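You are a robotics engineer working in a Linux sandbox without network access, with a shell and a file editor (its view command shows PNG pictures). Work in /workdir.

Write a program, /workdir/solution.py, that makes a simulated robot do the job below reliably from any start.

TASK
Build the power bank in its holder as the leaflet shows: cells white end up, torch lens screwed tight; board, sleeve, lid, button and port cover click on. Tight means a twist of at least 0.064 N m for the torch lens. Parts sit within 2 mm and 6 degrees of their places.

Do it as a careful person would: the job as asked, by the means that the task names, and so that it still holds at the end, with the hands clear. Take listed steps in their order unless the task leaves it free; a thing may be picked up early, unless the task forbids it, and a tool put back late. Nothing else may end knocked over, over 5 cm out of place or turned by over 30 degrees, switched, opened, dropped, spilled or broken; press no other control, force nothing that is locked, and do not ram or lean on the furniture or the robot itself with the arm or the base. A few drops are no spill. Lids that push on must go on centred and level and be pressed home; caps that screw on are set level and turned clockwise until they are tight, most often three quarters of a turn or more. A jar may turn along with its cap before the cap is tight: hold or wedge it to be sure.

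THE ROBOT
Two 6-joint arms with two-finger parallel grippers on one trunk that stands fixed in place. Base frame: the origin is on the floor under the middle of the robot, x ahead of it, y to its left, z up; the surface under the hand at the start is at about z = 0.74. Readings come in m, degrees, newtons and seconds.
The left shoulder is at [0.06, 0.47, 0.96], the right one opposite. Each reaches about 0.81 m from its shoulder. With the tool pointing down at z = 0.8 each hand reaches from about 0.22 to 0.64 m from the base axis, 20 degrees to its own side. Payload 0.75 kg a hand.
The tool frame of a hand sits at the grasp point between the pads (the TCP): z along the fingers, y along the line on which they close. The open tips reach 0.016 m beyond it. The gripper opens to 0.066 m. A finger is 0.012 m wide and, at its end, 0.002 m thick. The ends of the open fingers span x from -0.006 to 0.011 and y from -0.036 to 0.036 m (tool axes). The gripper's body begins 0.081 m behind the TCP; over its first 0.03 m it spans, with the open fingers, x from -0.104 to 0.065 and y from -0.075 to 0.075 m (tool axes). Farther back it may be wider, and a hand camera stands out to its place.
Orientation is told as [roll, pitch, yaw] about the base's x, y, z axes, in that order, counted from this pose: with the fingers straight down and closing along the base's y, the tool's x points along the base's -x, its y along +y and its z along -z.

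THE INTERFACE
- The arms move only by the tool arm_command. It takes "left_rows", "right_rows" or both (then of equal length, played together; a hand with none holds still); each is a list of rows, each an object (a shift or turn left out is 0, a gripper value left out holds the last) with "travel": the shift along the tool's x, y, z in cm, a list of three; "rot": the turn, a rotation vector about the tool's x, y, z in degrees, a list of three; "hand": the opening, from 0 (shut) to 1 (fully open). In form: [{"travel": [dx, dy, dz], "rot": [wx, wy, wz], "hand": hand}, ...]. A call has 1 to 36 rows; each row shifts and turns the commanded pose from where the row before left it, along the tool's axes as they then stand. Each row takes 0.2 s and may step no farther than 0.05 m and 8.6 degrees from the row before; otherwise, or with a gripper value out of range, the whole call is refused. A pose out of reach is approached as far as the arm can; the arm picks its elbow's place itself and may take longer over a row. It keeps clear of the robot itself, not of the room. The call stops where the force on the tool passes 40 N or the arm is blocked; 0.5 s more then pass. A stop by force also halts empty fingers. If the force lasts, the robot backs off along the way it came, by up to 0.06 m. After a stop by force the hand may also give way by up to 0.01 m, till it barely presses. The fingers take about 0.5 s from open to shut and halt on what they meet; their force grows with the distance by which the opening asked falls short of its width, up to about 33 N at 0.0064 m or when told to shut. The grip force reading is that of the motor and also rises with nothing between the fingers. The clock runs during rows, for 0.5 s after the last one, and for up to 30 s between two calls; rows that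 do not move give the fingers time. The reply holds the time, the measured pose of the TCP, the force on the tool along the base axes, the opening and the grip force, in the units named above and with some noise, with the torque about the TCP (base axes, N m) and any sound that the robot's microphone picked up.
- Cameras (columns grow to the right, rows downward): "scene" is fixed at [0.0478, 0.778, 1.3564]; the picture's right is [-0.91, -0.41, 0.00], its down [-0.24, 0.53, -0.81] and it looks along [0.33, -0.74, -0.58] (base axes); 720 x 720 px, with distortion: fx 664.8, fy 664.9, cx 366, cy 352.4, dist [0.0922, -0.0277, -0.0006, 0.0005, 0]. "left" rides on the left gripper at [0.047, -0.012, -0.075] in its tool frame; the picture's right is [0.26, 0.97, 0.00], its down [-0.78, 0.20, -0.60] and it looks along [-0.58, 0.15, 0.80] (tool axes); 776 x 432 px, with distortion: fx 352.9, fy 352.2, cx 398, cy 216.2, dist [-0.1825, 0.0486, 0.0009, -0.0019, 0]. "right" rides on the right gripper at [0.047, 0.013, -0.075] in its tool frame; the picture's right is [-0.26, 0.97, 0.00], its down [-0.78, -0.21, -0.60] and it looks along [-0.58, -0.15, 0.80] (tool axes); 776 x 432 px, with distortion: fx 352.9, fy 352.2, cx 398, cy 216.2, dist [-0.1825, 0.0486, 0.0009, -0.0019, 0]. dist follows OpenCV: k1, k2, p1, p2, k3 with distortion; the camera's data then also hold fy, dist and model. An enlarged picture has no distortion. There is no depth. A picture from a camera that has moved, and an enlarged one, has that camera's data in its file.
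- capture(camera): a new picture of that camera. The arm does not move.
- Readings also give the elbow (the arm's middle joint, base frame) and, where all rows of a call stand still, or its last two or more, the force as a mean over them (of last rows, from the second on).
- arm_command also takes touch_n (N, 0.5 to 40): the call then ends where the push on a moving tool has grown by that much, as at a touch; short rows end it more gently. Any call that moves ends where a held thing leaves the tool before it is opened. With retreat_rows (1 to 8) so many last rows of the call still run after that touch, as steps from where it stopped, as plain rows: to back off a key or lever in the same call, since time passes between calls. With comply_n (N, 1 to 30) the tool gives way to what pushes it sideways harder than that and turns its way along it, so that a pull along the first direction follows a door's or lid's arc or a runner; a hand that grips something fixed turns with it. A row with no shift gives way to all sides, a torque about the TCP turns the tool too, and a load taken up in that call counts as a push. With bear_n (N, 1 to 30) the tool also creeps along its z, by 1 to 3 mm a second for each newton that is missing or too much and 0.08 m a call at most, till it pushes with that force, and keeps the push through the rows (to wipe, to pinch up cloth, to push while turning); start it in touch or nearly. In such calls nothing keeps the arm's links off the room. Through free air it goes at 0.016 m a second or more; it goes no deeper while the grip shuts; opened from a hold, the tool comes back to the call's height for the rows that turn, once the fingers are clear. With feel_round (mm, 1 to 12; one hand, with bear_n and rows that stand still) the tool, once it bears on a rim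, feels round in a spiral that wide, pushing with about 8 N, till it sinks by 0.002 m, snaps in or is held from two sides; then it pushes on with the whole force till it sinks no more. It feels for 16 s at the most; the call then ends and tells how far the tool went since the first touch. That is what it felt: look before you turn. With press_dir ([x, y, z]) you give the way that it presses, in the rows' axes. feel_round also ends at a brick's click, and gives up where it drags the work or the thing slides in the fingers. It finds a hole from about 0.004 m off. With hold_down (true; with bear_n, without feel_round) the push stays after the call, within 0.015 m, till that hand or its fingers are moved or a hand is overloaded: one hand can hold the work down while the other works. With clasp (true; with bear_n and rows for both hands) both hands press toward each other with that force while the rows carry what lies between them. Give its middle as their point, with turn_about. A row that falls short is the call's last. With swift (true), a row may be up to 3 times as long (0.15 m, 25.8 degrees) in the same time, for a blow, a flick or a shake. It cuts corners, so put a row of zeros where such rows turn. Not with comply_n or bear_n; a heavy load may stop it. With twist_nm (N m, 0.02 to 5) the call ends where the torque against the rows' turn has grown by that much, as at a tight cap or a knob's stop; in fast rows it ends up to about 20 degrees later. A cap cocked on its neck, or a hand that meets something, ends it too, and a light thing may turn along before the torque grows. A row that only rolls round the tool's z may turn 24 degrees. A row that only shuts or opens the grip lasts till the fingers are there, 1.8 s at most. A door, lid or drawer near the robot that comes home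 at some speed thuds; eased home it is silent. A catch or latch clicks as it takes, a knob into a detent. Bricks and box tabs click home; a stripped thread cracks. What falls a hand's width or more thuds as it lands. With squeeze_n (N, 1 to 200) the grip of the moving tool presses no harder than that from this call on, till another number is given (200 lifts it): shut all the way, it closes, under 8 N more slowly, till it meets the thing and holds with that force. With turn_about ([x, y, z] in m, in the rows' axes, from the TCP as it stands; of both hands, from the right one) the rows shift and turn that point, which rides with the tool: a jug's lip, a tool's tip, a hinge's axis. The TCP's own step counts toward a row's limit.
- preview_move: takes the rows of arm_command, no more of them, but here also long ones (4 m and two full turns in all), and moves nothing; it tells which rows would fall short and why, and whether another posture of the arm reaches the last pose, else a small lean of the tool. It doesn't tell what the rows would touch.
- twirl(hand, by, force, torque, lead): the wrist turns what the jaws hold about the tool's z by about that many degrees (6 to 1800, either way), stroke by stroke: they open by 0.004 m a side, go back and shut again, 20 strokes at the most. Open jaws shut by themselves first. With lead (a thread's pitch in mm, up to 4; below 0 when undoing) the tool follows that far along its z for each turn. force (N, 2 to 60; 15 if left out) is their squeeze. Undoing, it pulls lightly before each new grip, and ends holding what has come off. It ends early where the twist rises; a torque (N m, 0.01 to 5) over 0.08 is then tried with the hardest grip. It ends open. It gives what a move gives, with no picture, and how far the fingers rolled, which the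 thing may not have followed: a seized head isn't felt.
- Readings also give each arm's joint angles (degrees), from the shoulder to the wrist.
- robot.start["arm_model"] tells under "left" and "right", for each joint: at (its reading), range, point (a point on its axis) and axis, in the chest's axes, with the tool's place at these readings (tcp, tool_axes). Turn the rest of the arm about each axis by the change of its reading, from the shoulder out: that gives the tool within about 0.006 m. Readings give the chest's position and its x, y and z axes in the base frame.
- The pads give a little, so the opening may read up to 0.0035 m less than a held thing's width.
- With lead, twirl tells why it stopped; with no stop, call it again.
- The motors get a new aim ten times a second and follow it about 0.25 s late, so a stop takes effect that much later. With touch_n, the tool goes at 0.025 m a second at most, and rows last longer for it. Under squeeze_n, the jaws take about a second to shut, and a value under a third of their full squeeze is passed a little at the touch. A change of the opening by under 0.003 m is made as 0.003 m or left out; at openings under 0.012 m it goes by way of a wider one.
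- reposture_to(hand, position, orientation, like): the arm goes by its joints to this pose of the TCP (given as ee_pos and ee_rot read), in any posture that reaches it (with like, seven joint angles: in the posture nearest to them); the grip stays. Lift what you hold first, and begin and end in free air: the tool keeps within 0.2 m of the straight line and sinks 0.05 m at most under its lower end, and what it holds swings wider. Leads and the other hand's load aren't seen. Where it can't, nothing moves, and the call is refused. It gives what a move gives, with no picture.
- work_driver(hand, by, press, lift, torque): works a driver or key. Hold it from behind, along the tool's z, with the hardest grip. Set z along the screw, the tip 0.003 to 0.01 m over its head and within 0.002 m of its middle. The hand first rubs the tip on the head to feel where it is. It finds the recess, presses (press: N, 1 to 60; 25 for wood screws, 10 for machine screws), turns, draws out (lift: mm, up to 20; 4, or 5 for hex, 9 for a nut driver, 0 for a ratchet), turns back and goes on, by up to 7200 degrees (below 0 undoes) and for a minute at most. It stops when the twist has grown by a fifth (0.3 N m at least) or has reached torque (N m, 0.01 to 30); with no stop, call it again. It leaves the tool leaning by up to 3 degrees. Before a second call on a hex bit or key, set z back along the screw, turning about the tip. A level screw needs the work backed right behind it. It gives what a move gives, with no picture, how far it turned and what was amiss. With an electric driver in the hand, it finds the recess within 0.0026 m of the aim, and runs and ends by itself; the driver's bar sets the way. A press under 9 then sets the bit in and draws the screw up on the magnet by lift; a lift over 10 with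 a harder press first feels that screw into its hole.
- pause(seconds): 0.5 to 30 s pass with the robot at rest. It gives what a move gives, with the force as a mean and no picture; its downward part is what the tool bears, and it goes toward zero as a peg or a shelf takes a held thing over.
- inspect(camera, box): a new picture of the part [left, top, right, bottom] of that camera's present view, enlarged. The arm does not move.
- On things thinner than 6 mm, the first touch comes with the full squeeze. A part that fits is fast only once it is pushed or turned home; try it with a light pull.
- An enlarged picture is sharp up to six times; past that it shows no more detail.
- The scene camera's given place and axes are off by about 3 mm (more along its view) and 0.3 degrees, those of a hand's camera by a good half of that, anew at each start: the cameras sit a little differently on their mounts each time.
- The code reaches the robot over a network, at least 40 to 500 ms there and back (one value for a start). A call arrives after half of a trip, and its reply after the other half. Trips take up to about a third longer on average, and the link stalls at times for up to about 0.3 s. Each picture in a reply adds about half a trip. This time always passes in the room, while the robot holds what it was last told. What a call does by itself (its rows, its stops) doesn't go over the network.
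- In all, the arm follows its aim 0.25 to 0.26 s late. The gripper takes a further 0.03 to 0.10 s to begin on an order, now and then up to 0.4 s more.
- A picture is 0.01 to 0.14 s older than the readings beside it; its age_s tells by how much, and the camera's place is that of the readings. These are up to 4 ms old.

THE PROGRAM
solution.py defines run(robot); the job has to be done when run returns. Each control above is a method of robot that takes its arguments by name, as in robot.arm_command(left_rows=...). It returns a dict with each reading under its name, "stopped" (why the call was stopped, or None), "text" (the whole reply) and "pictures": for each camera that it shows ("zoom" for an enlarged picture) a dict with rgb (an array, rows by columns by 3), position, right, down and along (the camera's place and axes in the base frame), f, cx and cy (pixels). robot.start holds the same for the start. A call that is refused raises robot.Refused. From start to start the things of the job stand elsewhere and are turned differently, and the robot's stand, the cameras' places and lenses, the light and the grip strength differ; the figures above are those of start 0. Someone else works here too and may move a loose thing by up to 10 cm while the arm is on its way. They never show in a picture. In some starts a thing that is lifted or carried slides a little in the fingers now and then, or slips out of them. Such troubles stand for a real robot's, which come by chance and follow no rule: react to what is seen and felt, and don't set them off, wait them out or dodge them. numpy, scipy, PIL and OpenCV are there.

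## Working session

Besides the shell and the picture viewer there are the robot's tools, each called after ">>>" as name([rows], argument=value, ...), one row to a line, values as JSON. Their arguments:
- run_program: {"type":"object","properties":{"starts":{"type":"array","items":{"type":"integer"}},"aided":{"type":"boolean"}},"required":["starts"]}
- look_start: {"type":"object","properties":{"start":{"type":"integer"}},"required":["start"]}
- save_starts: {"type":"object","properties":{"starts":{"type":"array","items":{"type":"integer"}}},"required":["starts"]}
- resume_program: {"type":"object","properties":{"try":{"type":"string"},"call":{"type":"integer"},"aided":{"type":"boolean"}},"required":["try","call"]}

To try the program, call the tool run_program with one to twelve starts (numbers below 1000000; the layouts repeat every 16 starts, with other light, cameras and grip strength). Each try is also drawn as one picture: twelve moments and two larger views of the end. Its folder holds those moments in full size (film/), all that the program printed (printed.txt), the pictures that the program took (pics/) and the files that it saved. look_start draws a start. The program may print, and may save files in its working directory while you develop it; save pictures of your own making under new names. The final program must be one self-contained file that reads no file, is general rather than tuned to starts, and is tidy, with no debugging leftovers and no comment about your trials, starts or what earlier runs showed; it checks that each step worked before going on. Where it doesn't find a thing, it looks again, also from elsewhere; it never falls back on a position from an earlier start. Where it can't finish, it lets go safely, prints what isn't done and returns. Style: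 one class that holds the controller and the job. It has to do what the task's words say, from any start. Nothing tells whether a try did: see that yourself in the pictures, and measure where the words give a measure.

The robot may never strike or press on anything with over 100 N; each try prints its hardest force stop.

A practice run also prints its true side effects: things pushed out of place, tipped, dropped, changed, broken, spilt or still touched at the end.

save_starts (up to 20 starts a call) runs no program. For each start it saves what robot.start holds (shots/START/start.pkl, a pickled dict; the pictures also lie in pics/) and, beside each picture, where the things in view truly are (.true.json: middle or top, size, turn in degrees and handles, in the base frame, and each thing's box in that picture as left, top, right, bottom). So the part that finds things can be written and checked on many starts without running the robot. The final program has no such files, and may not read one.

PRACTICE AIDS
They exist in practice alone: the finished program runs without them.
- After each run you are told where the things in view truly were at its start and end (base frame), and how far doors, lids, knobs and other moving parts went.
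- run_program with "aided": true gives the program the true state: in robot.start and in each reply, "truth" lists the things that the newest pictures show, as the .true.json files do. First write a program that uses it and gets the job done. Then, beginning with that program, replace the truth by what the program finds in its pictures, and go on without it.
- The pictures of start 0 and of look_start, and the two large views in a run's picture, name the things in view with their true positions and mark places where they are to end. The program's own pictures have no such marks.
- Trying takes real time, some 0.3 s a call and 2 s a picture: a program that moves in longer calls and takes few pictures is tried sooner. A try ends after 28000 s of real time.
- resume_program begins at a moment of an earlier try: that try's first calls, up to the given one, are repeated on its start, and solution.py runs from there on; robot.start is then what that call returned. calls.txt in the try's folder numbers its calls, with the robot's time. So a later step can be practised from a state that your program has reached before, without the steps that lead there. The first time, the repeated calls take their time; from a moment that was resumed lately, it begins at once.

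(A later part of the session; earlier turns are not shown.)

```bash
cd /workdir; sed -n 1,420p src/g_job.py
```

```text
    # ------------------------------------------------------------ planning

    def gaps(self, T, opening, solids):
        """How far the fingers and the gripper's body stay from the solids and the table, as shares of what they need."""
        fingers, body = apply(T, finger_points(opening)), apply(T, BODY_POINTS)
        return np.array([min(clearance(fingers, solids), fingers[:, 2].min() - TABLE + 0.005) / 0.0015,
                         min(clearance(body, solids), body[:, 2].min() - TABLE) / 0.006])

    def stance_cost(self, arm, T, opening, solids, rise):
        """What it costs to stand at T and rise from there; infinite where the arm can't or would touch something."""
        q = joints_for(arm.shoulder, T)
        if wrist_of(T)[0] < 0.2 or abs(q[3]) > 75 * DEG or not 12 * DEG < q[4] < 118 * DEG or abs(q[5]) > 167 * DEG:
            return np.inf
        spare = min(self.spare(arm, T), self.spare(arm, shifted(T, rise * UP)))
        if spare < SPARE or (gaps := self.gaps(T, opening, solids)).min() < self.least_gap:
            return np.inf
        return reach_cost(spare) + np.sum(3 / gaps ** 2) + 0.1 * q[5] ** 2 + (T[2, 1] / 0.2) ** 2

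    def obstacles(self, near, *leave_out):
        return self.solids(leave_out, near[:3, 3], 0.22) + self.fixtures

    def stances(self, arm, part, task=None, ignore=()):
        """For each grip, the cost and pose of the best stance where a task lets go of the part, or else where it stands."""
        where, rise = part.pose, 0.02
        if task:
            where, rise = shifted(self.canted(task), max(task.leave, 0) * UP), task.top + 0.008 - max(task.leave, 0)
        solids = self.obstacles(where, part, *ignore)
        found = [(np.inf, None)] * len(grips_of(part.kind))
        for roll in (0.0,) if task or KINDS[part.kind].turns == ROUND else (0.0, ROLL, -ROLL):
            extra = ROLL_COST * abs(roll) / ROLL
            for k, (grip, holds) in enumerate(zip(grips_of(part.kind), holds_of(part.kind, roll))):
                if found[k][0] > extra and (grip.precise or not (task and task.base)):
                    tools = where @ holds
                    for T in tools[(spare_reach(arm.shoulder, wrist_of(tools)) > 0) & upright_enough(tools[:, 2])]:
                        found[k] = min(found[k], (extra + self.stance_cost(arm, T, grip.opening, solids, rise), T), key=lambda s: s[0])
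        return found

    def best_carry(self, arm, part, task, starts, ends):
        """The cheapest grip with which one arm takes the part from the one set of stances to the other."""
        grips = grips_of(part.kind)
        tried = [carry.grip for carry in self.failures if carry.arm is arm]
        costs = [grip.cost + start[0] + end[0] + sum(2 * (other is grip) + (abs(other.lean - grip.lean) < 10 * DEG) for other in tried)
                 for grip, start, end in zip(grips, starts, ends)]
        best = int(np.argmin(costs))
        return Record(cost=costs[best], arm=arm, part=part, task=task, grip=grips[best], pick=starts[best][1], place=ends[best][1])

    def free_spots(self, part):
        """The poses in which a part could be put on the bare table, in the middle of the bench; a fallen one also halfway up."""
        (length, width, _), turns = KINDS[part.kind].size, KINDS[part.kind].turns
        room = 10 * (turns == ROUND)
        spots = self.free_places(part, length + room, width + room, np.arange(0, 360 / turns, 15))
        return spots + [spot for tilt in halfway(part) for spot in self.turned_spots(part, tilt)]

    def turned_spots(self, part, tilt):
        length, width, _ = np.ptp(apply(tilt, hull_points(part.kind)), axis=0) / MM
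        length = max(length, KINDS[part.kind].size[0])
        return [spot @ tilt for spot in self.free_places(part, length + 10, max(width, 40), np.arange(0, 360, 30))]

    def front(self):
        """The x of the table's edge."""
        return self.all_of("holder")[0].pose[0, 3] - 0.21

    def free_places(self, part, length, width, yaws):
        rim = raised(oblong(length + 16, width + 16, -0.8, step=8)[0], 0) * MM
        area = np.vstack([rim * share for share in (1, 0.65, 0.3)])
        spots = np.array([flat_pose(x, y, TABLE, yaw * DEG)
                          for x in self.front() + np.arange(0.03, 0.3, 0.02) for y in np.arange(-0.34, 0.41, 0.02) for yaw in yaws])
        cells = np.round((np.einsum("sij,pj->spi", spots[:, :2, :3], area) + spots[:, None, :2, 3] - PLAN[0, 0]) / PLAN_STEP).astype(int)
        return [spot for spot in spots[self.bare[cells[..., 0], cells[..., 1]].all(1)]
                if clearance(apply(spot, area) + 0.005 * UP, self.solids([part], spot[:3, 3], 0.09) + self.fixtures) > 0.002]

    def reach_costs(self, kind, spots):
        """For each arm, spot and grip, about what it costs to hold a part there."""
        holds, spots = holds_of(kind), np.reshape(spots, (-1, 4, 4))
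        wrists = np.einsum("sij,gtj->sgti", spots[:, :3, :3], wrist_of(holds)) + spots[:, None, None, :3, 3]
        usable = upright_enough(np.einsum("sj,gtjk->sgtk", spots[:, 2, :3], holds[..., :3, :3])) & (wrists[..., 0] > 0.2)
        for corner in BODY_CORNERS:
            usable &= np.einsum("sj,gtj->sgt", spots[:, 2], holds @ corner) > TABLE + 0.006
        return [reach_cost(np.where(usable, spare_reach(arm.shoulder, wrists), 0).max(-1) - 0.005) + [grip.cost for grip in grips_of(kind)]
                for arm in self.arms]

    def relay(self, part, starts, spots, ends=None, limit=np.inf, ignore=()):
        """The first half of the cheapest way by one of these spots, with the cost of the whole; None if it passes the limit."""
        if not spots:
            return None
        best, reach, spots = None, self.reach_costs(part.kind, spots), np.array(spots)
        ends = ends or [[(0.0, None)] * len(starts[0])] * 2
        first, second = (np.array([(r + [cost for cost, _ in each]).min(1) for r, each in zip(reach, stances)]) for stances in (starts, ends))
        stops = RELAY_COST + (np.maximum(self.front() + BRINK - spots[:, 0, 3], 0) / 0.04) ** 2
        hopes = first.min(0) + second.min(0) + stops
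        for tried in range(40):
            index = hopes.argmin()
            if hopes[index] + 1 >= limit or (best and tried >= 10):
                break
            giver, taker = first[:, index].argmin(), second[:, index].argmin()
            tips = np.isclose(tilt_of(spots[index]), TIPPED)
            task = changed(RECIPES["tip" if tips else "table"], base=None, offset=spots[index], tips=tips)
            there = {k: self.stances(self.arms[k], part, task, ignore) for k in {giver, taker}}
            carry = self.best_carry(self.arms[giver], part, task, starts[giver], there[giver])
            carry.then = self.best_carry(self.arms[taker], part, task, there[taker], ends[taker])
            carry.cost += stops[index] + carry.then.cost
            if carry.cost < limit:
                best, limit = carry, carry.cost
            alike = (spots[:, :3, :3] * spots[index, :3, :3]).sum((1, 2)) > 2.8
            hopes[alike & (np.linalg.norm(spots[:, :2, 3] - spots[index, :2, 3], axis=1) < 0.03)] = np.inf
        return best

    def cheapest(self, part, task, ignore=()):
        """The best first carry toward a part's place, direct or by a stop on the table."""
        starts = [self.stances(arm, part, None, ignore) for arm in self.arms]
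        ends = [self.stances(arm, part, task, ignore) for arm in self.arms]
        direct = min((self.best_carry(arm, part, task, *pair) for arm, *pair in zip(self.arms, starts, ends)), key=lambda c: c.cost)
        direct.then = direct
        if direct.cost < RELAY_COST + 1:
            return direct
        spots = self.free_spots(part)
        carry = self.relay(part, starts, spots, ends, direct.cost, ignore) or direct
        if carry.cost == np.inf and fallen(part):
            return self.righting(part, starts, spots, ignore) or direct
        return carry

    def righting(self, part, starts, spots, ignore):
        """A carry that brings a fallen part nearer to upright, or else turns it round as it lies so that this can be done."""
        anywhere = [[(0.0 if grip.precise else np.inf, None) for grip in grips_of(part.kind)]] * 2
        if carry := self.relay(part, starts, spots, anywhere, np.inf, ignore):
            return carry
        onward = [[(cost, None) for cost in costs.min(0, initial=np.inf)] for costs in self.reach_costs(part.kind, spots)]
        rest = max(rests_of(part.kind), key=lambda T: max((T @ turn)[2, :3] @ part.pose[2, :3] for turn in symmetries(part.kind)))
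        return self.relay(part, starts, self.turned_spots(part, rest), onward, np.inf, ignore)

    def plan(self, part, task):
        """The next carry that helps a part to its place: of the part itself, or of one that stands in its way; None if there is none."""
        carries = [self.cheapest(part, changed(task, cant=cant * DEG)) for cant in task.cants]
        carry = carries[np.argmin([each.cost + 0.6 * cant for each, cant in zip(carries, task.cants)])]
        if carry.cost < np.inf:
            return carry
        loose = [thing for thing in self.things if thing.kind not in ("holder", "rack") and not thing.built and thing is not part]
        wish = self.cheapest(part, task, loose)
        if wish.cost < np.inf:
            needs = [(T, each.grip.opening) for T, each in ((wish.pick, wish), (wish.then.place, wish.then)) if T is not None]
            keep_clear = np.vstack([apply(T, np.vstack([finger_points(opening), BODY_POINTS])) for T, opening in needs])
            gaps = [min(self.gaps(T, opening, placed_solids(thing)).min() for T, opening in needs) for thing in loose]
            for thing in [loose[k] for k in np.argsort(gaps) if gaps[k] < 1]:
                spots = [spot for spot in self.free_spots(thing)
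                         if np.linalg.norm(spot[:2, 3] - keep_clear[:, :2], axis=1).min() > KINDS[thing.kind].size[0] * MM / 2 + 0.03]
                if carry := self.relay(thing, [self.stances(arm, thing) for arm in self.arms], spots):
                    return carry
        return None

    def early_fetch(self):
        """A carry that brings out a part which the finished stack would hem in; None if there is no such part."""
        holder, fixtures = self.all_of("holder")[0], self.fixtures
        stack = placed_solids(Record(shape=[block(114, 51, 0, 96)], pose=holder.pose))
        for part in self.things:
            if part.kind in LATE_PARTS and np.linalg.norm((part.pose - holder.pose)[:2, 3]) < 0.14:
                now = [self.stances(arm, part) for arm in self.arms]
                self.fixtures = fixtures + stack
                later = [self.stances(arm, part) for arm in self.arms]
                first, second = (min(cost + grip.cost for each in stances for (cost, _), grip in zip(each, grips_of(part.kind)))
                                 for stances in (now, later))
                carry = self.relay(part, now, self.free_spots(part)) if second > first + RELAY_COST else None
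                self.fixtures = fixtures
                if carry:
                    return carry
        return None

    # ------------------------------------------------------------ picking

    def attach(self, arm, part, grip):
        """Enters a part in the map as held: the fingers have set it square and midway between them."""
        tool = self.tool(arm)
        meant = inverse(tool) @ likest(part.kind, part.pose, grip.pose, tool)
        square, pad = rotation(np.cross(meant[:3, 1], (0, 1, 0))), apply(meant, grip.pad)
        part.in_hand = pose(square, pad * (1, 0, 1) - square @ pad) @ inverse(tool) @ part.pose
        arm.held, arm.grip, arm.shaken = part, grip, True
        self.forget(part.slot, self.play(arm, 0.7, 0.4, 0.8, 1))

    def jostle(self, arm, task):
        """Allows for a touch having moved the held part in the fingers, and what is built."""
        if arm.held and arm.held.kind not in SMALL_PARTS:
            self.loosen(arm.held, self.play(arm, 0.2, 0.05, 0.5, 0.15))
            arm.shaken = True
        for thing in self.things:
            if thing.built and thing.kind != "tray" and task.jostle:
                thing.touched = True
                self.loosen(thing, (task.jostle if thing.kind in SWAYING else 0.12) ** 2 * spread_of((1, 1, 0.2), 0.7))

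    def detach(self, arm):
        part = arm.held
        part.in_hand = arm.held = None
        self.forget(part.slot, DROPS[0])
        return part

    def approach(self, arm, goal, opening=None):
        """Goes to a pose by way of a look from above it; goal gives that pose as the map has it."""
        self.make_room(arm)
        room = TABLE + 0.085 - apply(goal(), self.outline_points(arm, FULL_OPENING))[:, 2].min()
        self.travel(arm, self.in_reach(arm, shifted(goal(), max(room, 0) * UP)), opening)
        self.look(arm)
        if room > 0.01:
            self.slide(arm, goal())
            self.look(arm)

    def confirm(self, arm, thing):
        """Makes sure that the last picture showed a thing, looking again from a little higher if it didn't."""
        if not (thing.seen and thing.seen.good):
            self.rise(arm, 0.02)
            self.look(arm)
        if not (thing.seen and thing.seen.good):
            raise RuntimeError(f"the {thing.kind} isn't where it should be")

    def rehearse(self, carry):
        """Looks at a part's place with the empty hand, as the part will hide it."""
        solids = self.obstacles(carry.place)
        for back in np.arange(0.01, 0.1, 0.005):
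            T = shifted(carry.place, back * (UP - carry.place[:3, 2]) / 2)
            if self.gaps(T, FULL_OPENING, solids)[0] > 7:
                break
        hold = inverse(self.goal(carry.task)) @ T
        self.approach(carry.arm, lambda: self.goal(carry.task) @ hold, FULL_OPENING)

    def grasp(self, arm, part, grip, goal, **options):
        """Shuts the fingers on a part at a pose of the tool."""
        slack = (1.7, grip.leeway, 1.3, 1.8)
        if not self.steer(arm, goal, slack, tries=12) and np.abs(self.miss(arm, goal, TIP_MIDDLE) / slack_scale(slack)).max() > 3:
            raise RuntimeError(f"the fingers don't get round the {part.kind}")
        self.set_fingers(arm, 0, **options)
        arm.width = self.reply[arm.name + "_width"]
        if not (-0.003 if grip.precise else -0.005) < arm.width + 0.0012 - grip.width < 0.003:
            self.set_fingers(arm, grip.opening, squeeze_n=200)
            self.empty_grasps += 1
            raise RuntimeError(f"the fingers missed the {part.kind}")
        self.empty_grasps = 0
        self.attach(arm, part, grip)

    def pick(self, carry):
        arm, part = carry.arm, carry.part
        hold = inverse(part.pose) @ carry.pick

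        def above(height):
            T = shifted(likest(part.kind, part.pose, hold, carry.pick), -min(self.empty_grasps, 2) * 1.2 * MM * UP)
            too_low = TABLE - 0.3 * MM - apply(T, finger_points(carry.grip.opening))[:, 2].min()
            return shifted(T, height * way_out(carry.grip, T) + max(too_low, 0) * UP)

        self.approach(arm, lambda: above(0.035), carry.grip.opening)
        self.confirm(arm, part)
        self.slide(arm, above(0.006))
        self.look(arm)
        self.confirm(arm, part)
        self.grasp(arm, part, carry.grip, above(0))
        if not self.on_seat(part, carry.task):
            self.rise(arm, 0.035)
        self.look(arm)
        self.confirm(arm, part)

    # ------------------------------------------------------------ placing

    def goal(self, task):
        """The pose at which a task's part is to end: level over its base, or as given on the table."""
        if not task.base:
            return task.offset
        entry = task.base.pose @ shifted(task.offset, task.entry * UP)
        return flat_pose(*(entry[:3, 3] - task.entry * UP), yaw_of(entry))

    def canted(self, task):
        """A task's goal, tilted about the edge that is next to the robot."""
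        return nudged(self.goal(task), np.array([0, 0, 0.022 * np.sin(task.cant), 0, -task.cant, 0]))

    def within(self, part, task, slack):
        """Whether a part stands at its goal within the slack."""
        miss = difference(part.pose, likest(part.kind, self.goal(task), np.eye(4), part.pose))
        return np.abs(miss / slack_scale(slack)).max() < 1

    def on_seat(self, part, task):
        """Whether a part that snaps on stands where it only has to be worked home."""
        return self.threaded(part, task) or (task.force and self.within(part, task, ON_SEAT))

    def threaded(self, part, task):
        """Whether a part stands round the one that it has to pass, which it would drag along if it were pulled off."""
        return task and task.over and self.within(part, task, (8, task.top / MM - 3, 10, 10))

    def above(self, carry, height):
        """The tool's pose that holds the part so high over its goal."""
        return likest(carry.part.kind, shifted(self.canted(carry.task), height * UP), inverse(carry.part.in_hand), carry.place)

    def height(self, carry):
        """How far the part stands above its goal."""
        return carry.part.pose[2, 3] - self.canted(carry.task)[2, 3]

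    def hover(self, carry, height):
        """Takes a look with the held part at a height above its goal."""
        self.slide(carry.arm, self.above(carry, height), 0.006)
        self.look(carry.arm)

    def land(self, carry, height, attempt=0, depth=0.004):
        """Sets the held part down on what it meets at a height above its goal, farther round with each attempt; gives its miss."""
        arm, point = carry.arm, carry.part.in_hand[:3, 3]
        goal = shifted(self.above(carry, height), rot_z(2.4 * attempt)[:, 0] * 0.4 * MM * np.sqrt(max(attempt - 2, 0)))
        self.tap(arm, goal, point, depth)
        self.jostle(arm, carry.task)
        return self.miss(arm, goal, point) * LEVEL

    def lower(self, carry, line, to):
        """Lowers the held part, harder where it sticks, till the tool is so high above a pose; tells whether it got there."""
        arm, point, stalls = carry.arm, carry.part.in_hand[:3, 3], 0
        while (height := self.height(carry)) > to + 0.002 and stalls < 3:
            goal = shifted(line, max(height - 0.006, to - 0.002) * UP)
            self.slide(arm, goal, 0.003, lead=2.5 * stalls * self.strain(arm, point))
            self.jostle(arm, carry.task)
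            if self.height(carry) > height - 0.002:
                stalls += 1
            elif stalls:
                stalls -= 1
            else:
                self.correct(arm, self.miss(arm, goal, point), point)
        return stalls < 3

    def enter(self, carry, rim, depth):
        """Works the held part past a rim and on down to a depth, both as heights above its goal."""
        landings, sunk = [rim], False
        for attempt in range(36):
            if sunk or attempt % 3 == 0:
                self.hover(carry, rim + 0.006)
            level = np.clip(np.median(landings), rim - 0.003, rim)
            miss = self.land(carry, level, attempt)
            landings.append(self.height(carry))
            sunk, trim = landings[-1] < level - SUNK, carry.arm.trim
            if sunk and self.lower(carry, shifted(self.tool(carry.arm), -landings[-1] * UP), depth):
                return
            carry.arm.trim = trim
            self.correct(carry.arm, miss, carry.part.in_hand[:3, 3])
        raise RuntimeError(f"the {carry.part.kind} doesn't go in")

    def centre(self, carry, height):
        """Sets the held part down again and again till it stands right over its goal."""
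        for attempt in range(30):
            if attempt % 6 == 0:
                self.hover(carry, height + 0.006)
            miss = self.land(carry, height)
            if np.abs(miss / slack_scale(carry.task.slack)).max() < 1 + attempt / 20:
                return
            self.correct(carry.arm, miss, carry.part.in_hand[:3, 3])
        raise RuntimeError(f"the {carry.part.kind} can't be centred")

    def engage(self, carry, beside, inside):
        """Sets the held part down again and again till it is in a close fit, and pushes it home if it snaps."""
        arm, task, pushed = carry.arm, carry.task, True
        mark, highest = carry.part.in_hand[:3, 3], -np.inf
        for attempt in range(16 if task.over else 36):
            if pushed or attempt % 4 == 0:
                self.hover(carry, beside + 0.006)
            point, gate = carry.part.in_hand[:3, 3], (beside + inside) / 2 + min(attempt, 14) * 0.1 * MM
            miss = self.land(carry, beside, max(attempt - 4, 0), 0.006)
            off = np.abs(miss / slack_scale(task.slack)).max()
            highest = max(highest, apply(self.reading(arm), mark)[2])
            pushed = centred = off < 1.2 + 0.05 * attempt
            if centred and self.height(carry) > gate:
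                self.push(arm, task, 9, point)
            sunk = apply(self.reading(arm), mark)[2] < highest - 0.55 * (beside - inside) and self.height(carry) < beside - MM
            if (centred and self.height(carry) < gate) or (sunk and off < 3.5):
                pushed, highest = True, -np.inf
                self.push(arm, task, task.force, point, 0.0025)
                if not task.force:
                    return
                if not self.snapped and self.height(carry) < inside + (0.5 + 0.1 * attempt) * MM:
                    self.look(arm)
                    if tilt_of(carry.part.pose) < 3 * DEG:
                        return
            if self.snapped:
                return
            self.correct(arm, miss, point)
        raise RuntimeError(f"the {carry.part.kind} doesn't go on")

    def push(self, arm, task, force, point, travel=0.02):
        """Presses straight down on a point, harder step by step, till something snaps in or the point slides away."""
        q, start, strain = self.joints(arm), apply(self.tool(arm), point), self.strain(arm, point)
        for level in np.arange(force % 6 + 6, force + 1, 6):
            drive = np.clip(2 * level * strain / looseness(arm.shoulder, q)[1], -1, 1) * (1 - SHOULDER / 2)
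            if (self.snapped or self.send(arm, [self.aim_for(arm, q + level * strain, drive)] * 3)
                    or np.linalg.norm((way := apply(self.tool(arm), point) - start)[:2]) > 0.003 or -way[2] > travel):
                break
        self.send(arm, [self.aim_for(arm, self.joints(arm) + 3 * strain)] * 2)
        self.jostle(arm, task)

    def bring_down(self, carry):
        """Carries the held part over its goal, and down round the part that it has to pass."""
        task, first = carry.task, carry
        if task.over:
            guide = self.all_of(task.over)[0]
            offset = pose(None, (self.goal(task) - guide.pose)[2, 3] * UP)
            first = changed(carry, task=changed(task, base=guide, offset=offset, entry=task.top))
            self.watched.append(guide)
        self.approach(carry.arm, lambda: self.above(first, task.top + 0.015))
        if task.base:
            self.confirm(carry.arm, carry.part)
            if self.spare(carry.arm, self.above(carry, task.entry)) < -0.003:
                raise RuntimeError(f"the {carry.part.kind} is held too askew to reach its place")
        if task.over:
            self.steer(carry.arm, self.above(first, task.top + 0.005), (1, 2, 0.8, 0.8), carry.part.in_hand[:3, 3])
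            self.enter(first, task.top, task.top - 0.008)
            self.lower(carry, self.above(carry, 0), task.rim + 0.005)

    def place(self, carry):
        """Brings the held part to its goal and lets go of it."""
        arm, part, task = carry.arm, carry.part, carry.task
        if not self.on_seat(part, task):
            self.bring_down(carry)
        if task.rim and self.height(carry) > task.rim - 0.005:
            self.enter(carry, task.rim, task.leave if task.seat is None else task.seat[0] + 0.005)
        if task.seat is not None and task.seat[0] > task.seat[1]:
            self.engage(carry, *task.seat)
        elif task.seat is not None:
            self.centre(carry, task.seat[0])
        elif not task.rim:
            self.hover(carry, task.leave + 0.004)
            self.steer(arm, self.above(carry, task.leave), task.slack, part.in_hand[:3, 3], 20)
        pushed_home = self.snapped
        self.release(arm, task, 0.03)
        if task.tips:
            self.remove(part)
```

```bash
cd /workdir; sed -n 420,700p src/g_job.py
```

```text
            self.remove(part)
            self.search(part.kind, [flat_pose(*task.offset[:2, 3], TABLE, yaw_of(task.offset))])
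        else:
            self.look(arm)
            self.confirm(arm, part)
        if self.snapped and not pushed_home and task.spot is not None:
            self.press(part, task)

    def release(self, arm, task, rise):
        """Lets go and rises; the map then has the part at its goal, about as surely as what it stands on."""
        self.set_fingers(arm, arm.grip.opening - 0.002, squeeze_n=200)
        part = self.detach(arm)
        part.pose = self.goal(task)
        self.forget(part.slot, LET_GO)
        if task.base:
            self.tie(part, task.base, LET_GO)
        self.rise(arm, rise, way=way_out(arm.grip, self.tool(arm)))

    # ------------------------------------------------------------ finishing off

    def touch(self, part, spot):
        """Sets shut fingertips down on a spot of a part; gives the arm, and the point of its tool that touches."""
        solids = self.obstacles(part.pose, part)

        def point(R):
            return TIP_MIDDLE - (TIP_HALF_WIDTH * np.clip(R[2, 0] / 0.1, -1, 1), 0, 0)

        def above(R, height):
            return pose(R, apply(part.pose, spot) + height * UP - R @ point(R))

        options = [(self.stance_cost(arm, above(R, 0.002), 0, solids, 0.02) + (lean / 16) ** 2, arm, R) for arm in self.arms
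                   for lean in LEANS for R in [rot_z(yaw * DEG) @ DOWN @ rot_y(lean * DEG) for yaw in range(0, 360, 15)]]
        cost, arm, R = min(options, key=lambda option: option[0])
        if cost == np.inf:
            raise RuntimeError(f"no hand can touch the {part.kind}")
        self.approach(arm, lambda: above(R, 0.025), 0.03)
        self.slide(arm, above(R, 0.01), 0.006, opening=0)
        self.steer(arm, above(R, 0.005), (1, 1.5, 2, 3), point(R))
        self.tap(arm, above(R, 0), point(R), depth=0.004)
        return arm, point(R)

    def look_again(self, arm, part):
        """Lifts the fingertips off a part and sees where that now stands."""
        self.rise(arm, 0.03)
        self.set_fingers(arm, 0.05)
        self.loosen(part, spread_of((1.5, 1.5, 3), (3, 3, 1.5)))
        self.look(arm)
        self.confirm(arm, part)

    def press(self, part, task):
        """Presses a part home with the shut fingers."""
        arm, point = self.touch(part, task.spot)
        snapped, self.snapped = self.snapped, False
        self.push(arm, task, task.force, point)
        self.snapped |= snapped
        self.look_again(arm, part)

    def drag(self, part, spot, by):
        """Draws a part along under the shut fingers."""
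        arm, _ = self.touch(part, spot)
        self.slide(arm, shifted(self.tool(arm), by - 0.005 * UP), 0.002)
        self.look_again(arm, part)

    def coax(self, part, task):
        """Draws a plate off the rim on which it has caught, by the spot that is farthest from its place."""
        goal = likest(part.kind, self.goal(task), np.eye(4), part.pose)
        spots = grid_points((0, -32, 32), (0, -9, 9), KINDS[part.kind].size[2])
        misses = apply(goal, spots) - apply(part.pose, spots)
        worst = np.argmax(np.linalg.norm(misses, axis=1) - 0.03 * np.linalg.norm(spots, axis=1))
        downhill = part.pose[:3, 2] * (1, 1, 0)
        self.drag(part, spots[worst], misses[worst] * (1.5, 1.5, 0) + 0.006 * downhill / max(np.linalg.norm(downhill), 0.05))

    def best_stroke(self, part):
        """The arm, the grip and the pose to begin at, for the longest stroke that turns a round part."""
        solids = self.obstacles(part.pose, part)
        strokes = []
        for arm in self.arms:
            for grip, holds in zip(grips_of(part.kind), holds_of(part.kind)):
                tools = flat_pose(*part.pose[:3, 3]) @ holds[::-1]
                costs = np.array([self.stance_cost(arm, T, grip.opening, solids, 0.008) for T in tools])
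                for first, T in enumerate(tools):
                    worst = np.maximum.accumulate(np.roll(costs, -first)[:9])
                    strokes.append((min(worst[1:] + grip.cost - np.arange(8) * 1.5), arm, grip, T))
        return min(strokes, key=lambda stroke: stroke[0])[1:]

    def stroke(self, arm, task):
        """Turns the held part clockwise as far as the arm can; gives the angle, and whether the twist ended it."""
        part, start, axis = arm.held, self.tool(arm), self.goal(task)[:3, 3]
        solids = self.obstacles(part.pose, part)
        centred = likest(part.kind, flat_pose(*axis[:2], part.pose[2, 3]), inverse(part.in_hand), start)
        path = []
        for angle in np.arange(1, 25) * -5 * DEG:
            T = pose(None, axis) @ flat_pose(0, 0, 0, angle) @ pose(None, -axis) @ centred
            if path and self.stance_cost(arm, shifted(T, 0.003 * UP), arm.grip.opening, solids, 0.005) == np.inf:
                break
            path.append(shifted(T, -0.002 * UP))
        stopped = self.follow(arm, path, twist_nm=TWIST)
        return -difference(self.tool(arm), start)[5], stopped

    def screw(self, part, task):
        """Turns a part on its neck till the twist stops two strokes in a row, or it is down and the fingers only slip round it."""
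        arm, grip, start = self.best_stroke(part)
        hold = inverse(flat_pose(*part.pose[:3, 3])) @ start

        def above(height):
            goal = self.goal(task)[:3, 3]
            return flat_pose(*goal[:2], goal[2] + np.clip(part.pose[2, 3] - goal[2], 0, task.seat[1]) + height) @ hold

        self.approach(arm, lambda: above(0.02), grip.opening)
        turned, stops = 0.0, 0
        for _ in range(60):
            self.grasp(arm, part, grip, above(0), squeeze_n=SCREW_SQUEEZE * max(1, turned / (900 * DEG)))
            angle, stopped = self.stroke(arm, task)
            self.release(arm, task, 0.02)
            turned, stops = turned + angle, stops + 1 if stopped else 0
            if stops >= 2 and angle < 30 * DEG:
                return True
            self.follow(arm, self.way(arm, self.tool(arm), above(0.02)), grip.opening)
            self.look(arm)
            if turned > MOST_TURN or not self.within(part, task, ON_NECK):
                break
        return self.within(part, task, SCREWED_DOWN)

    def secure(self, part, task):
        """Finishes off a part if it stands at its place; tells whether it is now as it should be."""
        if part.kind == "lens":
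            return self.within(part, task, ON_NECK) and self.screw(part, task)
        if task.force:
            for _ in range(2):
                if not self.snapped and task.spot is not None and self.on_seat(part, task):
                    self.press(part, task)
            return self.snapped and self.within(part, task, NEAR)
        for _ in range(6):
            if part.kind == "blue" and self.within(part, task, NEAR) and not self.within(part, task, HOME):
                self.coax(part, task)
        return self.within(part, task, CELL_HOME if part.kind == "cell" else HOME)

    # ------------------------------------------------------------ the job

    def free_hands(self, task=None):
        """Puts down what a hand still holds, on the table if it comes away freely, and lifts both hands clear."""
        for arm in self.arms:
            try:
                if (part := arm.held) and not self.threaded(part, task):
                    self.rise(arm, max(TABLE + 0.115 - part.pose[2, 3], 0.01), 0.006)
                    starts = [[(0.0 if other is arm and grip is arm.grip else np.inf, None) for grip in grips_of(part.kind)] for other in self.arms]
                    if carry := self.relay(part, starts, self.free_spots(part)):
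                        self.place(carry)
            except RuntimeError as trouble:
                print(f"While putting it aside: {trouble}.")
            if arm.held:
                self.slide(arm, shifted(self.tool(arm), self.settled(arm.held)[:3, 3] - arm.held.pose[:3, 3]), 0.006, opening=0)
                self.set_fingers(arm, arm.grip.opening, squeeze_n=200)
                self.detach(arm)
            if self.tool(arm)[2, 3] < TABLE + 0.15:
                self.rise(arm, 0.035)

    def settled(self, part):
        """Where a part would come to rest if it sank straight down."""
        points, solids, drop = apply(part.pose, hull_points(part.kind)), self.solids([part]), 0.0
        while points[:, 2].min() - drop > TABLE + MM and clearance(points - drop * UP, solids) > -0.5 * MM:
            drop += MM
        return shifted(part.pose, -drop * UP)

    def loose_parts(self, kind, task):
        """The parts of a kind that are still to be fitted, the nearest first and those that have fallen beside the holder last."""
        while all(thing.built for thing in self.all_of(kind)):
            self.search(kind)
        goal = self.goal(task)[:3, 3]

        def order(thing):
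            distance = np.linalg.norm((middle_of(kind, thing.pose) - goal)[:2])
            return fallen(thing) and distance > 0.07, distance

        return sorted((thing for thing in self.all_of(kind) if not thing.built), key=order)

    def at_goal(self, part, task, distance=0.016):
        return part.kind == task.kind and np.linalg.norm((part.pose - self.goal(task))[:2, 3]) < distance

    def guesses(self, part, task):
        """Where a part that has got out of hand may have come to rest."""
        goal = self.goal(task)
        if not self.at_goal(part, task, 0.03):
            return [self.settled(part)]
        return [shifted(goal, 0.002 * UP), self.settled(part), shifted(goal, task.entry * UP)]

    def install(self, kind, base, at):
        """Takes one step after another, by where the map has the part, till that is in its place; gives the part."""
        task = changed(RECIPES[kind], kind=kind, base=self.all_of(base)[0], offset=pose(None, np.array(at) * MM))
        self.snapped, self.failures, self.least_gap, troubles = False, [], 1.0, 0
        for _ in range(24):
            parts = self.loose_parts(kind, task)
            part, carry = parts[0], None
            try:
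                self.watched = [part, task.base]
                if self.secure(part, task):
                    part.built = True
                    return part
                if self.at_goal(part, task):
                    parts = [part]
                carry = (kind == "deep" and self.early_fetch()) or next(filter(None, (self.plan(each, task) for each in parts)), None)
                if not carry:
                    self.least_gap = TIGHT_GAP
                    raise RuntimeError(f"no hand can bring the {kind} to its place")
                part = carry.part
                self.watched = [part, task.base]
                if carry.task.base and (kind, carry.arm.name) not in self.rehearsed:
                    self.rehearse(carry)
                    self.rehearsed.add((kind, carry.arm.name))
                else:
                    self.pick(carry)
                    self.snapped = False
                    self.place(carry)
            except (RuntimeError, self.robot.Refused) as trouble:
                print(f"Trying again: {trouble}.")
                self.failures += [carry] if carry else []
                self.free_hands(task)
                if (troubles := troubles + 1) > 7 or self.reply["t"] > MOST_TIME:
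                    break
                self.remove(part)
                self.search(part.kind, self.guesses(part, task))
        raise LookupError(f"the {kind} couldn't be fitted")

    def absent_cells(self):
        """Looks at the cells in their frame from all round; drops from the map and gives those that aren't there."""
        cells = self.watched = self.all_of("cell")
        for cell in cells:
            self.loosen(cell, spread_of(1, 1))
        views = self.look_round(middle_of("deep", self.all_of("deep")[0].pose) + 0.04 * UP)
        for view in views:
            self.place_view(view)
        absent = [cell for cell in cells if sum(self.vote(view, cell, self.examine(view, cell)) for view in views) < 0]
        for cell in absent:
            self.remove(cell)
        return absent

    def take_stock(self):
        """Maps the bench, with the holder's length along the robot's -y and the tray as a thing that has some play in it."""
        self.survey(SIGNS)
        if self.missing("holder"):
            self.search("holder")
        holder = self.all_of("holder")[0]
        holder.pose, holder.shape = holder.pose @ flat_pose(0, 0, 0, np.pi * (holder.pose[1, 0] > 0)), BARE_HOLDER
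        tray = self.add_thing("tray", holder.pose, 0)
        tray.built = True
        self.tie(tray, holder, spread_of((0.5, 0.5, 0.05), (0.05, 0.05, 0.3)))

    def build(self):
        steps, checks = list(STEPS), 0
        try:
            self.take_stock()
            while steps:
                self.install(*steps[0]).step = steps[0]
                self.cover_up(steps.pop(0)[0])
                if steps and steps[0][0] == "shallow":
                    steps[:0] = [cell.step for cell in self.absent_cells()]
                    if (checks := checks + 1) > 4:
                        raise LookupError("the cells don't stay in their frame")
            print("The power bank is built.")
        except (LookupError, RuntimeError, self.robot.Refused) as trouble:
            print(f"Giving up: {trouble}. Not fitted: {', '.join(step[0] for step in steps)}.")
            self.free_hands()
        for arm in self.arms:
            self.park(arm)

    def cover_up(self, kind):
        """Drops from the map what the part that has just been fitted hides or makes hard to tell."""
        if kind == "sleeve":
            self.things = [thing for thing in self.things if not thing.built or thing.kind == "sleeve"]
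        if kind == "lid":
            self.all_of("lid")[0].shape = FITTED_LID
        for below in self.things:
            if below.kind in {"deep": ("tray",), "shallow": ("deep", "cell"), "lid": ("sleeve",)}.get(kind, ()):
                below.shape = [piece for piece in below.shape if piece.kind == "solid"]


def run(robot):
    Builder(robot).build()
```

```bash
cd /workdir; cat src/d_parts.py
```

```text
# ---------------------------------------------------------------- the parts

LEANS = tuple(range(-48, 49, 8))


def grip_site(width, tip, low, top, slides=(0,), at=(0, 0), turn=0.0, cost=0.0, room=9, precise=True, leeway=2, leans=LEANS,
              flipped=False):
    """Where a part can be held, in mm and degrees.

    tip is the fingertips' height, low the lowest that a leaning tip may come, top that of the faces held, slides are shifts
    along them, room is how much wider the fingers open, leeway is how far off they may be in height, a site that isn't
    precise serves only to fetch the part, and one that is flipped is told for the part lying upside down.
    """
    return Record(width=width * MM, tip=tip * MM, low=low * MM, top=top * MM, slides=np.array(slides) * MM, at=np.array(at) * MM,
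                  turn=turn * DEG, cost=cost, room=room * MM, precise=precise, leeway=leeway, leans=np.array(leans) * DEG,
                  flipped=flipped)


def underside_site(length, width, height):
    slides = (0,) if length == width else np.linspace(-1, 1, 5) * (length / 2 - 6)
    return grip_site(width, max(height - 10, 0), max(height - 14, -1), height, slides, precise=False, leans=range(-46, 47, 23), flipped=True)


ROUND = 24
LONG = (0, -15, 15, -30, 30, -42, 42)
END_ON = range(16, 41, 8)
SIDEWAYS = (-120, -105, -90, -75, 75, 90, 105, 120)
KINDS = {
    "holder": Record(size=(160, 91, 17.5), turns=2, sites=[]),
    "tray": Record(size=(114, 51, 17.5), turns=2, sites=[]),
    "rack": Record(size=(184, 76, 17), turns=2, sites=[]),
    "blue": Record(size=(106, 43, 2), turns=2, sites=[grip_site(43, -0.8, -4, 1.3, LONG + (-47, 47), leeway=0.8)]),
    "deep": Record(size=(107, 44, 24), turns=2, sites=[grip_site(44, 14, 10, 24, LONG + (-47, 47))]),
    "cell": Record(size=(18, 18, 65), turns=ROUND, sites=[
        grip_site(18, 55, 46, 65, leans=[lean for lean in range(-64, 65, 8) if lean not in END_ON]),
        grip_site(18, 55, 46, 65, cost=8, leans=END_ON), grip_site(18, 55, 46, 65, cost=1, precise=False, leans=END_ON),
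        grip_site(18, 36, 0, 65, cost=-8, precise=False, leans=SIDEWAYS)]),
    "shallow": Record(size=(107, 44, 11), turns=2, sites=[grip_site(44, 4, 1.5, 11, LONG)]),
    "red": Record(size=(100, 38, 10), turns=2, sites=[
        grip_site(11.5, 4.5, 3, 10, (0, -5, 5), leeway=1), grip_site(23.5, 4.5, 3, 10, turn=90, cost=0.5, leeway=1)]),
    "board": Record(size=(96, 38, 14), turns=1, sites=[
        grip_site(38, 2.5, 1.2, 5.7, LONG[:3], leeway=1), grip_site(38, 2.5, 1.2, 5.7, LONG[3:], precise=False, leeway=1),
        grip_site(20, 8, 6.8, 14, at=(35, 0), turn=90, cost=5, room=7, precise=False, leeway=1),
        *[grip_site(14, 7, 6.3, 10, at=(-38, 0), turn=turn, cost=7, precise=False, leeway=1) for turn in (30, 60, 90, 120, 150)]]),
    "sleeve": Record(size=(114, 51, 82), turns=2, sites=[
        grip_site(51.3, 70, 61, 82, LONG[:5]), grip_site(51.3, 70, 61, 82, LONG[5:], precise=False),
        *[grip_site(1.6, 70, 61, 82, (0, -10, 10), (56.2, 0), 90, 6, 14, False, flipped=flipped) for flipped in (False, True)]]),
    "lid": Record(size=(114, 51, 22), turns=1, sites=[grip_site(51.3, 9, 6, 16, LONG)]),
    "lens": Record(size=(27, 27, 12), turns=ROUND, sites=[
        grip_site(27, 5, 3.5, 12, leeway=1.2), grip_site(27, 6, 0, 12, cost=-8, precise=False, leans=SIDEWAYS)]),
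    "button": Record(size=(13, 13, 9), turns=ROUND, sites=[
        grip_site(12.8, 5, 4.2, 9, room=7, leeway=0.8), grip_site(12.8, 4.5, -1, 9, cost=-8, precise=False, leans=SIDEWAYS)]),
    "cover": Record(size=(28, 20, 8), turns=2, sites=[grip_site(20.2, 5.2, 4.5, 8.3, leeway=0.8), grip_site(28, 5.2, 4.5, 8.3, turn=90, cost=0.3, leeway=0.8)]),
}
WOBBLE = {"blue": 2, "board": 1.2, "cell": 1}
SMALL_PARTS = ("lens", "cover", "button")
SWAYING = ("blue", "cell", "shallow")
RIDERS = {"shallow": ("red", "board"), "red": ("board",), "sleeve": ("lid", *SMALL_PARTS), "lid": SMALL_PARTS}
THIN_WALL = 0.005
TIPPED = 69 * DEG
SIDE_RESTS = {"sleeve": [rot_x(np.pi / 2), rot_y(np.pi / 2)], "lens": [rot_y(np.pi / 2)], "button": [rot_y(np.pi / 2)],
              "cover": [rot_x(TIPPED), rot_y(TIPPED)]}
FINGER_FACE = np.array([(x * (TIP_HALF_WIDTH + 0.29 * back), 0, -back) for x in np.linspace(-1, 1, 21) for back in np.arange(0, 0.0085, 0.0005)])


@cache
def grips_of(kind):
    """The ways to hold a part: the tool's pose in the part's axes, the point between the pads that bears it, its width and a cost."""
    grips = []
    for site in KINDS[kind].sites + [underside_site(*KINDS[kind].size)] * (kind != "cell"):
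        frame = inverse(resting(kind, rot_x(np.pi * site.flipped)))
        for side in (0, np.pi) if KINDS[kind].turns == 1 or site.at.any() else (0,):
            for lean in site.leans:
                R = rot_z(site.turn + side) @ DOWN @ rot_y(lean)
                height = max(site.tip, site.low + TIP_HALF_WIDTH * abs(np.sin(lean)))
                face = FINGER_FACE @ R.T + height * UP
                touching = face[face[:, 2] < site.top].mean(0)
                for slide in site.slides:
                    middle = np.r_[site.at + slide * rot_z(site.turn)[:2, 0], touching[2]]
                    tool = pose(R, middle - touching + height * UP - R @ TIP_MIDDLE)
                    grips.append(Record(pose=frame @ tool, pad=apply(inverse(tool), middle), width=site.width, opening=site.width + site.room,
                                        lean=lean, precise=site.precise, leeway=site.leeway,
                                        cost=site.cost + (abs(lean - 5 * DEG) / (24 * DEG)) ** 2 + (slide / 0.025) ** 2))
    body = placed_solids(Record(shape=SHAPES[kind], pose=np.eye(4)))
    return [grip for grip in grips if grip.width > THIN_WALL or clearance(apply(grip.pose, finger_points(grip.opening)), body) > 0.0033]


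def way_out(grip, tool):
    """The way in which the open fingers leave a part: up, or along themselves where one of them is inside it."""
    return UP if grip.width > THIN_WALL else -tool[:3, 2]


@cache
def holds_of(kind, roll=0.0):
    """The tool's poses for each grip, by the part's symmetries; roll tilts the line on which the fingers close."""
    holds = []
    for grip in grips_of(kind):
        middle, R = apply(grip.pose, grip.pad), rotation(roll * np.cross(UP, grip.pose[:3, 1]))
        rolled = pose(R, middle - R @ middle - grip.width * abs(roll) / 4 * UP) @ grip.pose
        holds.append([turn @ rolled for turn in symmetries(kind)])
    return np.array(holds)


def symmetries(kind):
    return [flat_pose(0, 0, 0, 2 * np.pi * k / KINDS[kind].turns) for k in range(KINDS[kind].turns)]


def likest(kind, where, hold, like):
    """The pose of a hold on a part, in the symmetric way that is most like a given pose."""
    best = min((where @ turn @ hold for turn in symmetries(kind)), key=lambda T: np.linalg.norm(difference(T, like)[3:]))
    if KINDS[kind].turns == ROUND:
        best = where @ flat_pose(0, 0, 0, difference(like, best)[3:] @ where[:3, 2]) @ inverse(where) @ best
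    return best


def middle_of(kind, where):
    return apply(where, (0, 0, KINDS[kind].size[2] * MM / 2))


def resting(kind, R):
    """The pose of a part that is turned by R and stands centred on the origin."""
    length, width, height = KINDS[kind].size
    box = grid_points((-length / 2, length / 2), (-width / 2, width / 2), (0, height)) @ R.T
    return pose(R, -np.r_[box.mean(0)[:2], box[:, 2].min()])


def rests_of(kind):
    """The ways in which a part may lie on the table, upright first."""
    return [resting(kind, R) for R in [np.eye(3), rot_x(np.pi)] + SIDE_RESTS.get(kind, [])]


def halfway(part):
    """The poses on the way to upright: a thick part that has fallen over on its end, a flat one tipped over its balance."""
    length, _, height = np.array(KINDS[part.kind].size) * MM
    if height > 0.4 * length:
        return [resting(part.kind, rot_y(np.pi / 2))] if tilt_of(part.pose) > 30 * DEG else []
    tipped = pose(rot_y(TIPPED), (length / 2, 0, 0.012)) @ pose(None, (-length / 2, 0, 0))
    return [tipped, tipped @ flat_pose(0, 0, 0, np.pi)][:3 - KINDS[part.kind].turns] if tilt_of(part.pose) > 120 * DEG else []


def fallen(thing):
    return tilt_of(thing.pose) > 10 * DEG


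def hull_points(kind):
    length, width, height = KINDS[kind].size
    if KINDS[kind].turns == ROUND:
        ring = circles(width, count=8)[0]
    else:
        ring = oblong(length, width, -0.8, step=13)[0]
    return np.vstack([raised(ring, z) for z in np.linspace(0, height, 2 + int(height // 25))]) * MM


TRUNK = (np.array([(1.0, 0, 0), UP]), np.array([0.176, 0.86]))


def fixtures_round(holder):
    """The leaflet that leans behind the holder and the wall behind that, as solids."""
    facing = flat_pose(*holder[:3, 3], wrap(yaw_of(holder) + np.pi / 2, np.pi))
    leaflet = Record(kind="solid", normals=np.array([rot_y(30 * DEG) @ (-1, 0, 0), (0, 1, 0), (0, -1, 0), UP]),
                     offsets=np.array([-0.114 * np.cos(30 * DEG), 0.218, 0.218, 0.27]))
    wall = Record(kind="solid", normals=np.array([[-1.0, 0, 0]]), offsets=np.array([-0.31]))
    return placed_solids(Record(shape=[leaflet, wall], pose=facing))


def recipe(slack, rim=None, seat=None, leave=0.0, force=0, spot=None, cants=(0,), over=None, jostle=0.25):
    """How a part is set in its place, by heights above that place in mm.

    slack is how well it has to be lined up (mm level, mm up, degrees of tilt and of turn), rim is where it has to find
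    an opening, seat holds the heights at which it stands beside and in a close fit, and leave is where it is let go.
    force snaps it home, if need be pressing on spot, cants are the tilts toward the robot at which it still goes in,
    over holds a part that it has to pass first, with the height of that, and jostle is how far a touch moves what is built.
    """
    entry = max(rim or 0, *(seat or (0,)), leave) * MM
    return Record(slack=slack, rim=rim and rim * MM, seat=seat and np.array(seat) * MM, leave=leave * MM, entry=entry,
                  top=over[1] * MM if over else entry, over=over and over[0], force=force, spot=spot and np.array(spot) * MM,
                  cants=cants, cant=0.0, jostle=jostle, tips=False)


RECIPES = {
    "table": recipe((3, 2, 1.5, 4), seat=(0, 0), jostle=0),
    "tip": recipe((4, 3, 2, 5), jostle=0),
    "blue": recipe((0.4, 1.5, 0.8, 0.3), leave=13, cants=(0, 4, 8)),
    "deep": recipe((0.35, 1, 0.6, 0.25), rim=7, cants=(0, 4, 7)),
    "cell": recipe((0.5, 1.2, 1, 10), rim=23.5, leave=12),
    "shallow": recipe((0.45, 1, 0.6, 0.3), rim=7.5, leave=-2),
    "red": recipe((0.5, 1, 0.8, 0.5), seat=(1, 1)),
    "board": recipe((0.5, 1, 0.8, 0.6), seat=(4.1, 0.8), force=32, spot=(4, 0, 11)),
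    "sleeve": recipe((0.6, 1.2, 0.6, 0.5), rim=22, seat=(5.7, 1.5), force=32, over=("shallow", 65.5), jostle=1),
    "lid": recipe((0.6, 1, 0.6, 0.5), seat=(4.2, 1.2), force=32, spot=(5, 0, 16)),
    "lens": recipe((0.6, 1, 1, 10), seat=(6.8, 3.8)),
    "cover": recipe((0.5, 1, 1, 1.2), seat=(5.2, 1.5), leave=2.5, force=26, spot=(0, 0, 8.3)),
    "button": recipe((0.5, 1, 1, 10), seat=(4, 1.2), leave=2, force=26, spot=(0, 0, 9)),
}

# The leaflet's steps: each part, what it is set on, and where on that (mm).
STEPS = ([("blue", "tray", (0, 0, 9)), ("deep", "tray", (0, 0, 10.2))]
         + [("cell", "deep", (x, y, 0.5)) for x, y in sorted(HOLES, key=lambda p: (-p[1], -p[0]))]
         + [("shallow", "deep", (0, 0, 57.2)), ("red", "shallow", (0, 0, 9)), ("board", "red", (0, 0, 5.7)),
            ("sleeve", "holder", (0, 0, 12)), ("lid", "sleeve", (0, 0, 76)),
            ("lens", "lid", (-38, 0, 16)), ("cover", "lid", (35, 0, 10.8)), ("button", "lid", (-12, 0, 12))])
LATE_PARTS = [kind for kind, _, _ in STEPS[12:]]
```

```bash
cd /workdir; dev/g.sh 038_start139 220 | tail -70; cat dev/g.sh dev/lg.sh
```

```text
50 66s PLAN blue [454.4 -27.3 750.8 -0.0 -0.1 90.1] left direct cost 3.9 lean 24 at [15.0 0.0 -0.3]
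58 118s PLAN blue [454.4 -26.7 750.6 0.0 -0.1 90.1] left direct cost 3.8 lean 24 at [15.0 0.0 -0.3]
84 156s REL blue [0.1 1.0 -0.6 0.0 0.1 -0.2] 
84 156s PLAN deep [493.6 166.6 739.7 -0.1 0.1 115.2] left direct cost 2.4 lean 16 at [15.0 -0.0 17.8]
89 163s PLAN deep [493.6 166.6 739.7 -0.1 0.1 115.2] left direct cost 2.4 lean 16 at [15.0 -0.0 17.8]
111 196s REL deep [-0.5 -0.3 -0.0 0.1 -0.3 -0.0] 
111 196s PLAN cell [614.8 253.4 743.1 -0.1 -0.1 -6.0] left direct cost 1.7 lean -24 at [0.0 0.0 58.6]
114 203s PLAN cell [614.8 253.4 743.1 -0.1 -0.1 -6.0] left direct cost 1.7 lean -24 at [0.0 0.0 58.6]
135 232s REL cell [-0.5 -0.5 -1.0 -0.4 0.4 -0.0] 
135 232s PLAN cell [577.5 262.9 743.1 -0.2 0.2 -2.0] left direct cost 1.9 lean -16 at [0.0 0.0 58.8]
156 261s REL cell [-0.6 -0.1 -0.9 -0.1 0.4 -0.0] 
156 261s PLAN cell [623.7 288.9 743.0 -0.1 -0.4 3.3] left direct cost 1.4 lean -16 at [0.0 0.0 58.8]
177 290s REL cell [-0.2 0.2 -1.2 -0.1 0.4 -0.0] 
177 290s PLAN cell [584.5 299.6 743.2 -0.1 -0.9 3.4] left direct cost 1.3 lean -16 at [0.0 0.0 58.8]
198 319s REL cell [-0.3 0.1 -0.9 -0.0 0.3 -0.0] 
198 319s PLAN cell [631.4 324.7 742.6 0.2 -0.8 -8.5] left direct cost 1.3 lean -16 at [0.0 0.0 58.8]
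219 347s REL cell [-0.8 0.4 -0.7 0.2 0.3 0.0] 
219 347s PLAN cell [591.4 335.8 743.4 -0.1 -0.3 -4.1] left direct cost 1.4 lean -16 at [0.0 0.0 58.8]
241 379s REL cell [-0.1 -0.3 -0.5 -0.3 -0.3 0.0] 
241 379s PLAN cell [462.2 314.7 739.3 -0.0 -0.1 -1.3] left direct cost 1.2 lean -16 at [0.0 0.0 58.8]
262 410s REL cell [-0.2 0.0 -0.8 0.1 -0.1 -0.0] 
262 410s PLAN cell [639.0 359.5 742.4 -0.0 -0.7 0.8] left direct cost 1.3 lean -16 at [0.0 0.0 58.8]
284 441s REL cell [-0.1 -0.1 -0.8 -0.1 0.1 -0.0] 
284 441s PLAN cell [649.5 394.6 742.6 0.1 -0.3 1.4] left direct cost 1.1 lean -8 at [0.0 0.0 59.0]
305 468s REL cell [0.1 -0.2 -0.7 0.0 0.0 -0.0] 
305 468s PLAN cell [502.9 490.8 739.1 0.0 -0.2 -2.4] left direct cost 0.8 lean -8 at [0.0 0.0 59.0]
327 501s REL cell [-0.0 0.1 -0.7 -0.0 0.0 0.0] 
338 527s AUDIT absent 0
338 527s PLAN shallow [457.1 -275.4 739.4 -0.1 -0.5 117.9] right relay [462.4 120.0 740.0 0.0 0.0 60.0] cost 13.5 lean 40 at [30.0 -0.0 6.9]
364 575s REL shallow [0.0 -0.6 -0.2 0.1 -0.1 0.2] 
364 575s PLAN shallow [462.9 119.7 739.8 0.1 0.0 60.2] left direct cost 1.7 lean 24 at [0.0 -0.0 6.9]
371 602s PLAN shallow [462.9 119.7 739.7 0.2 0.1 60.1] left direct cost 1.7 lean 24 at [0.0 -0.0 6.9]
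394 641s REL shallow [0.2 0.1 -0.8 0.0 -0.2 -0.0] 
394 641s PLAN red [540.8 -25.9 750.4 0.1 0.3 90.1] right relay [460.4 100.0 740.0 0.0 0.0 150.0] cost 14.1 lean 40 at [0.0 0.0 7.3]
423 706s REL red [-1.2 -0.0 0.3 0.8 0.8 -0.1] 
423 706s PLAN red [461.4 99.4 740.3 -1.1 -0.3 149.9] left direct cost 2.6 lean 16 at [-0.0 0.0 7.0]
430 733s PLAN red [461.4 99.6 739.5 -0.1 -0.1 150.1] left direct cost 2.7 lean 16 at [-0.0 0.0 7.0]
454 769s REL red [0.5 0.2 0.4 -0.4 -0.4 0.0] 
454 769s PLAN board [441.8 -149.6 739.8 0.2 -0.4 -59.6] left direct cost 7.6 lean -48 at [-15.0 0.0 4.0]
457 777s PLAN board [441.8 -149.6 739.8 0.2 -0.4 -59.6] left direct cost 7.6 lean -48 at [-15.0 0.0 4.0]
482 821s REL board [-0.3 0.3 -0.5 -0.2 0.0 -0.3] snapped
482 821s SEC board True [-0.3 0.3 -0.5 -0.2 0.0 -0.3]
482 821s PLAN sleeve [721.5 -163.6 739.7 0.1 0.2 2.7] right relay [479.8 120.0 740.0 0.0 0.0 60.0] cost 13.9 lean 48 at [15.0 -0.0 72.7]
PRINT Trying again: the sleeve left the fingers.
505 877s ROUND sleeve [476.1 117.7 741.2 -0.7 0.3 60.3]
523 928s NOT FOUND 
   ! 549 ['heard: thud, thud']
570 998s ROUND sleeve [684.0 96.0 740.0 0.0 0.0 0.0]
580 1044s NOT FOUND 
627 1116s ROUND sleeve [684.0 96.0 740.0 0.0 0.0 0.0]
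637 1170s NOT FOUND 
PRINT Giving up: the sleeve is nowhere to be seen. Not fitted: sleeve, lid, lens, cover, button.
#!/bin/bash
# g.sh RUN_DIR [cols] : main events
grep -E "PLAN|REL|SEC|PRINT|ROUND|FOUND|AUDIT|ends|thud|DRAG|refused" runs/$1/log.txt | sed 's/ cpu .*//' | cut -c1-${2:-150}
#!/bin/bash
# lg.sh RUN FROM_PATTERN [lines]
sed -n "/$2/,\$p" runs/$1/log.txt | grep -v "look [lr]  *$" | cut -c1-${4:-190} | head -${3:-70}
```

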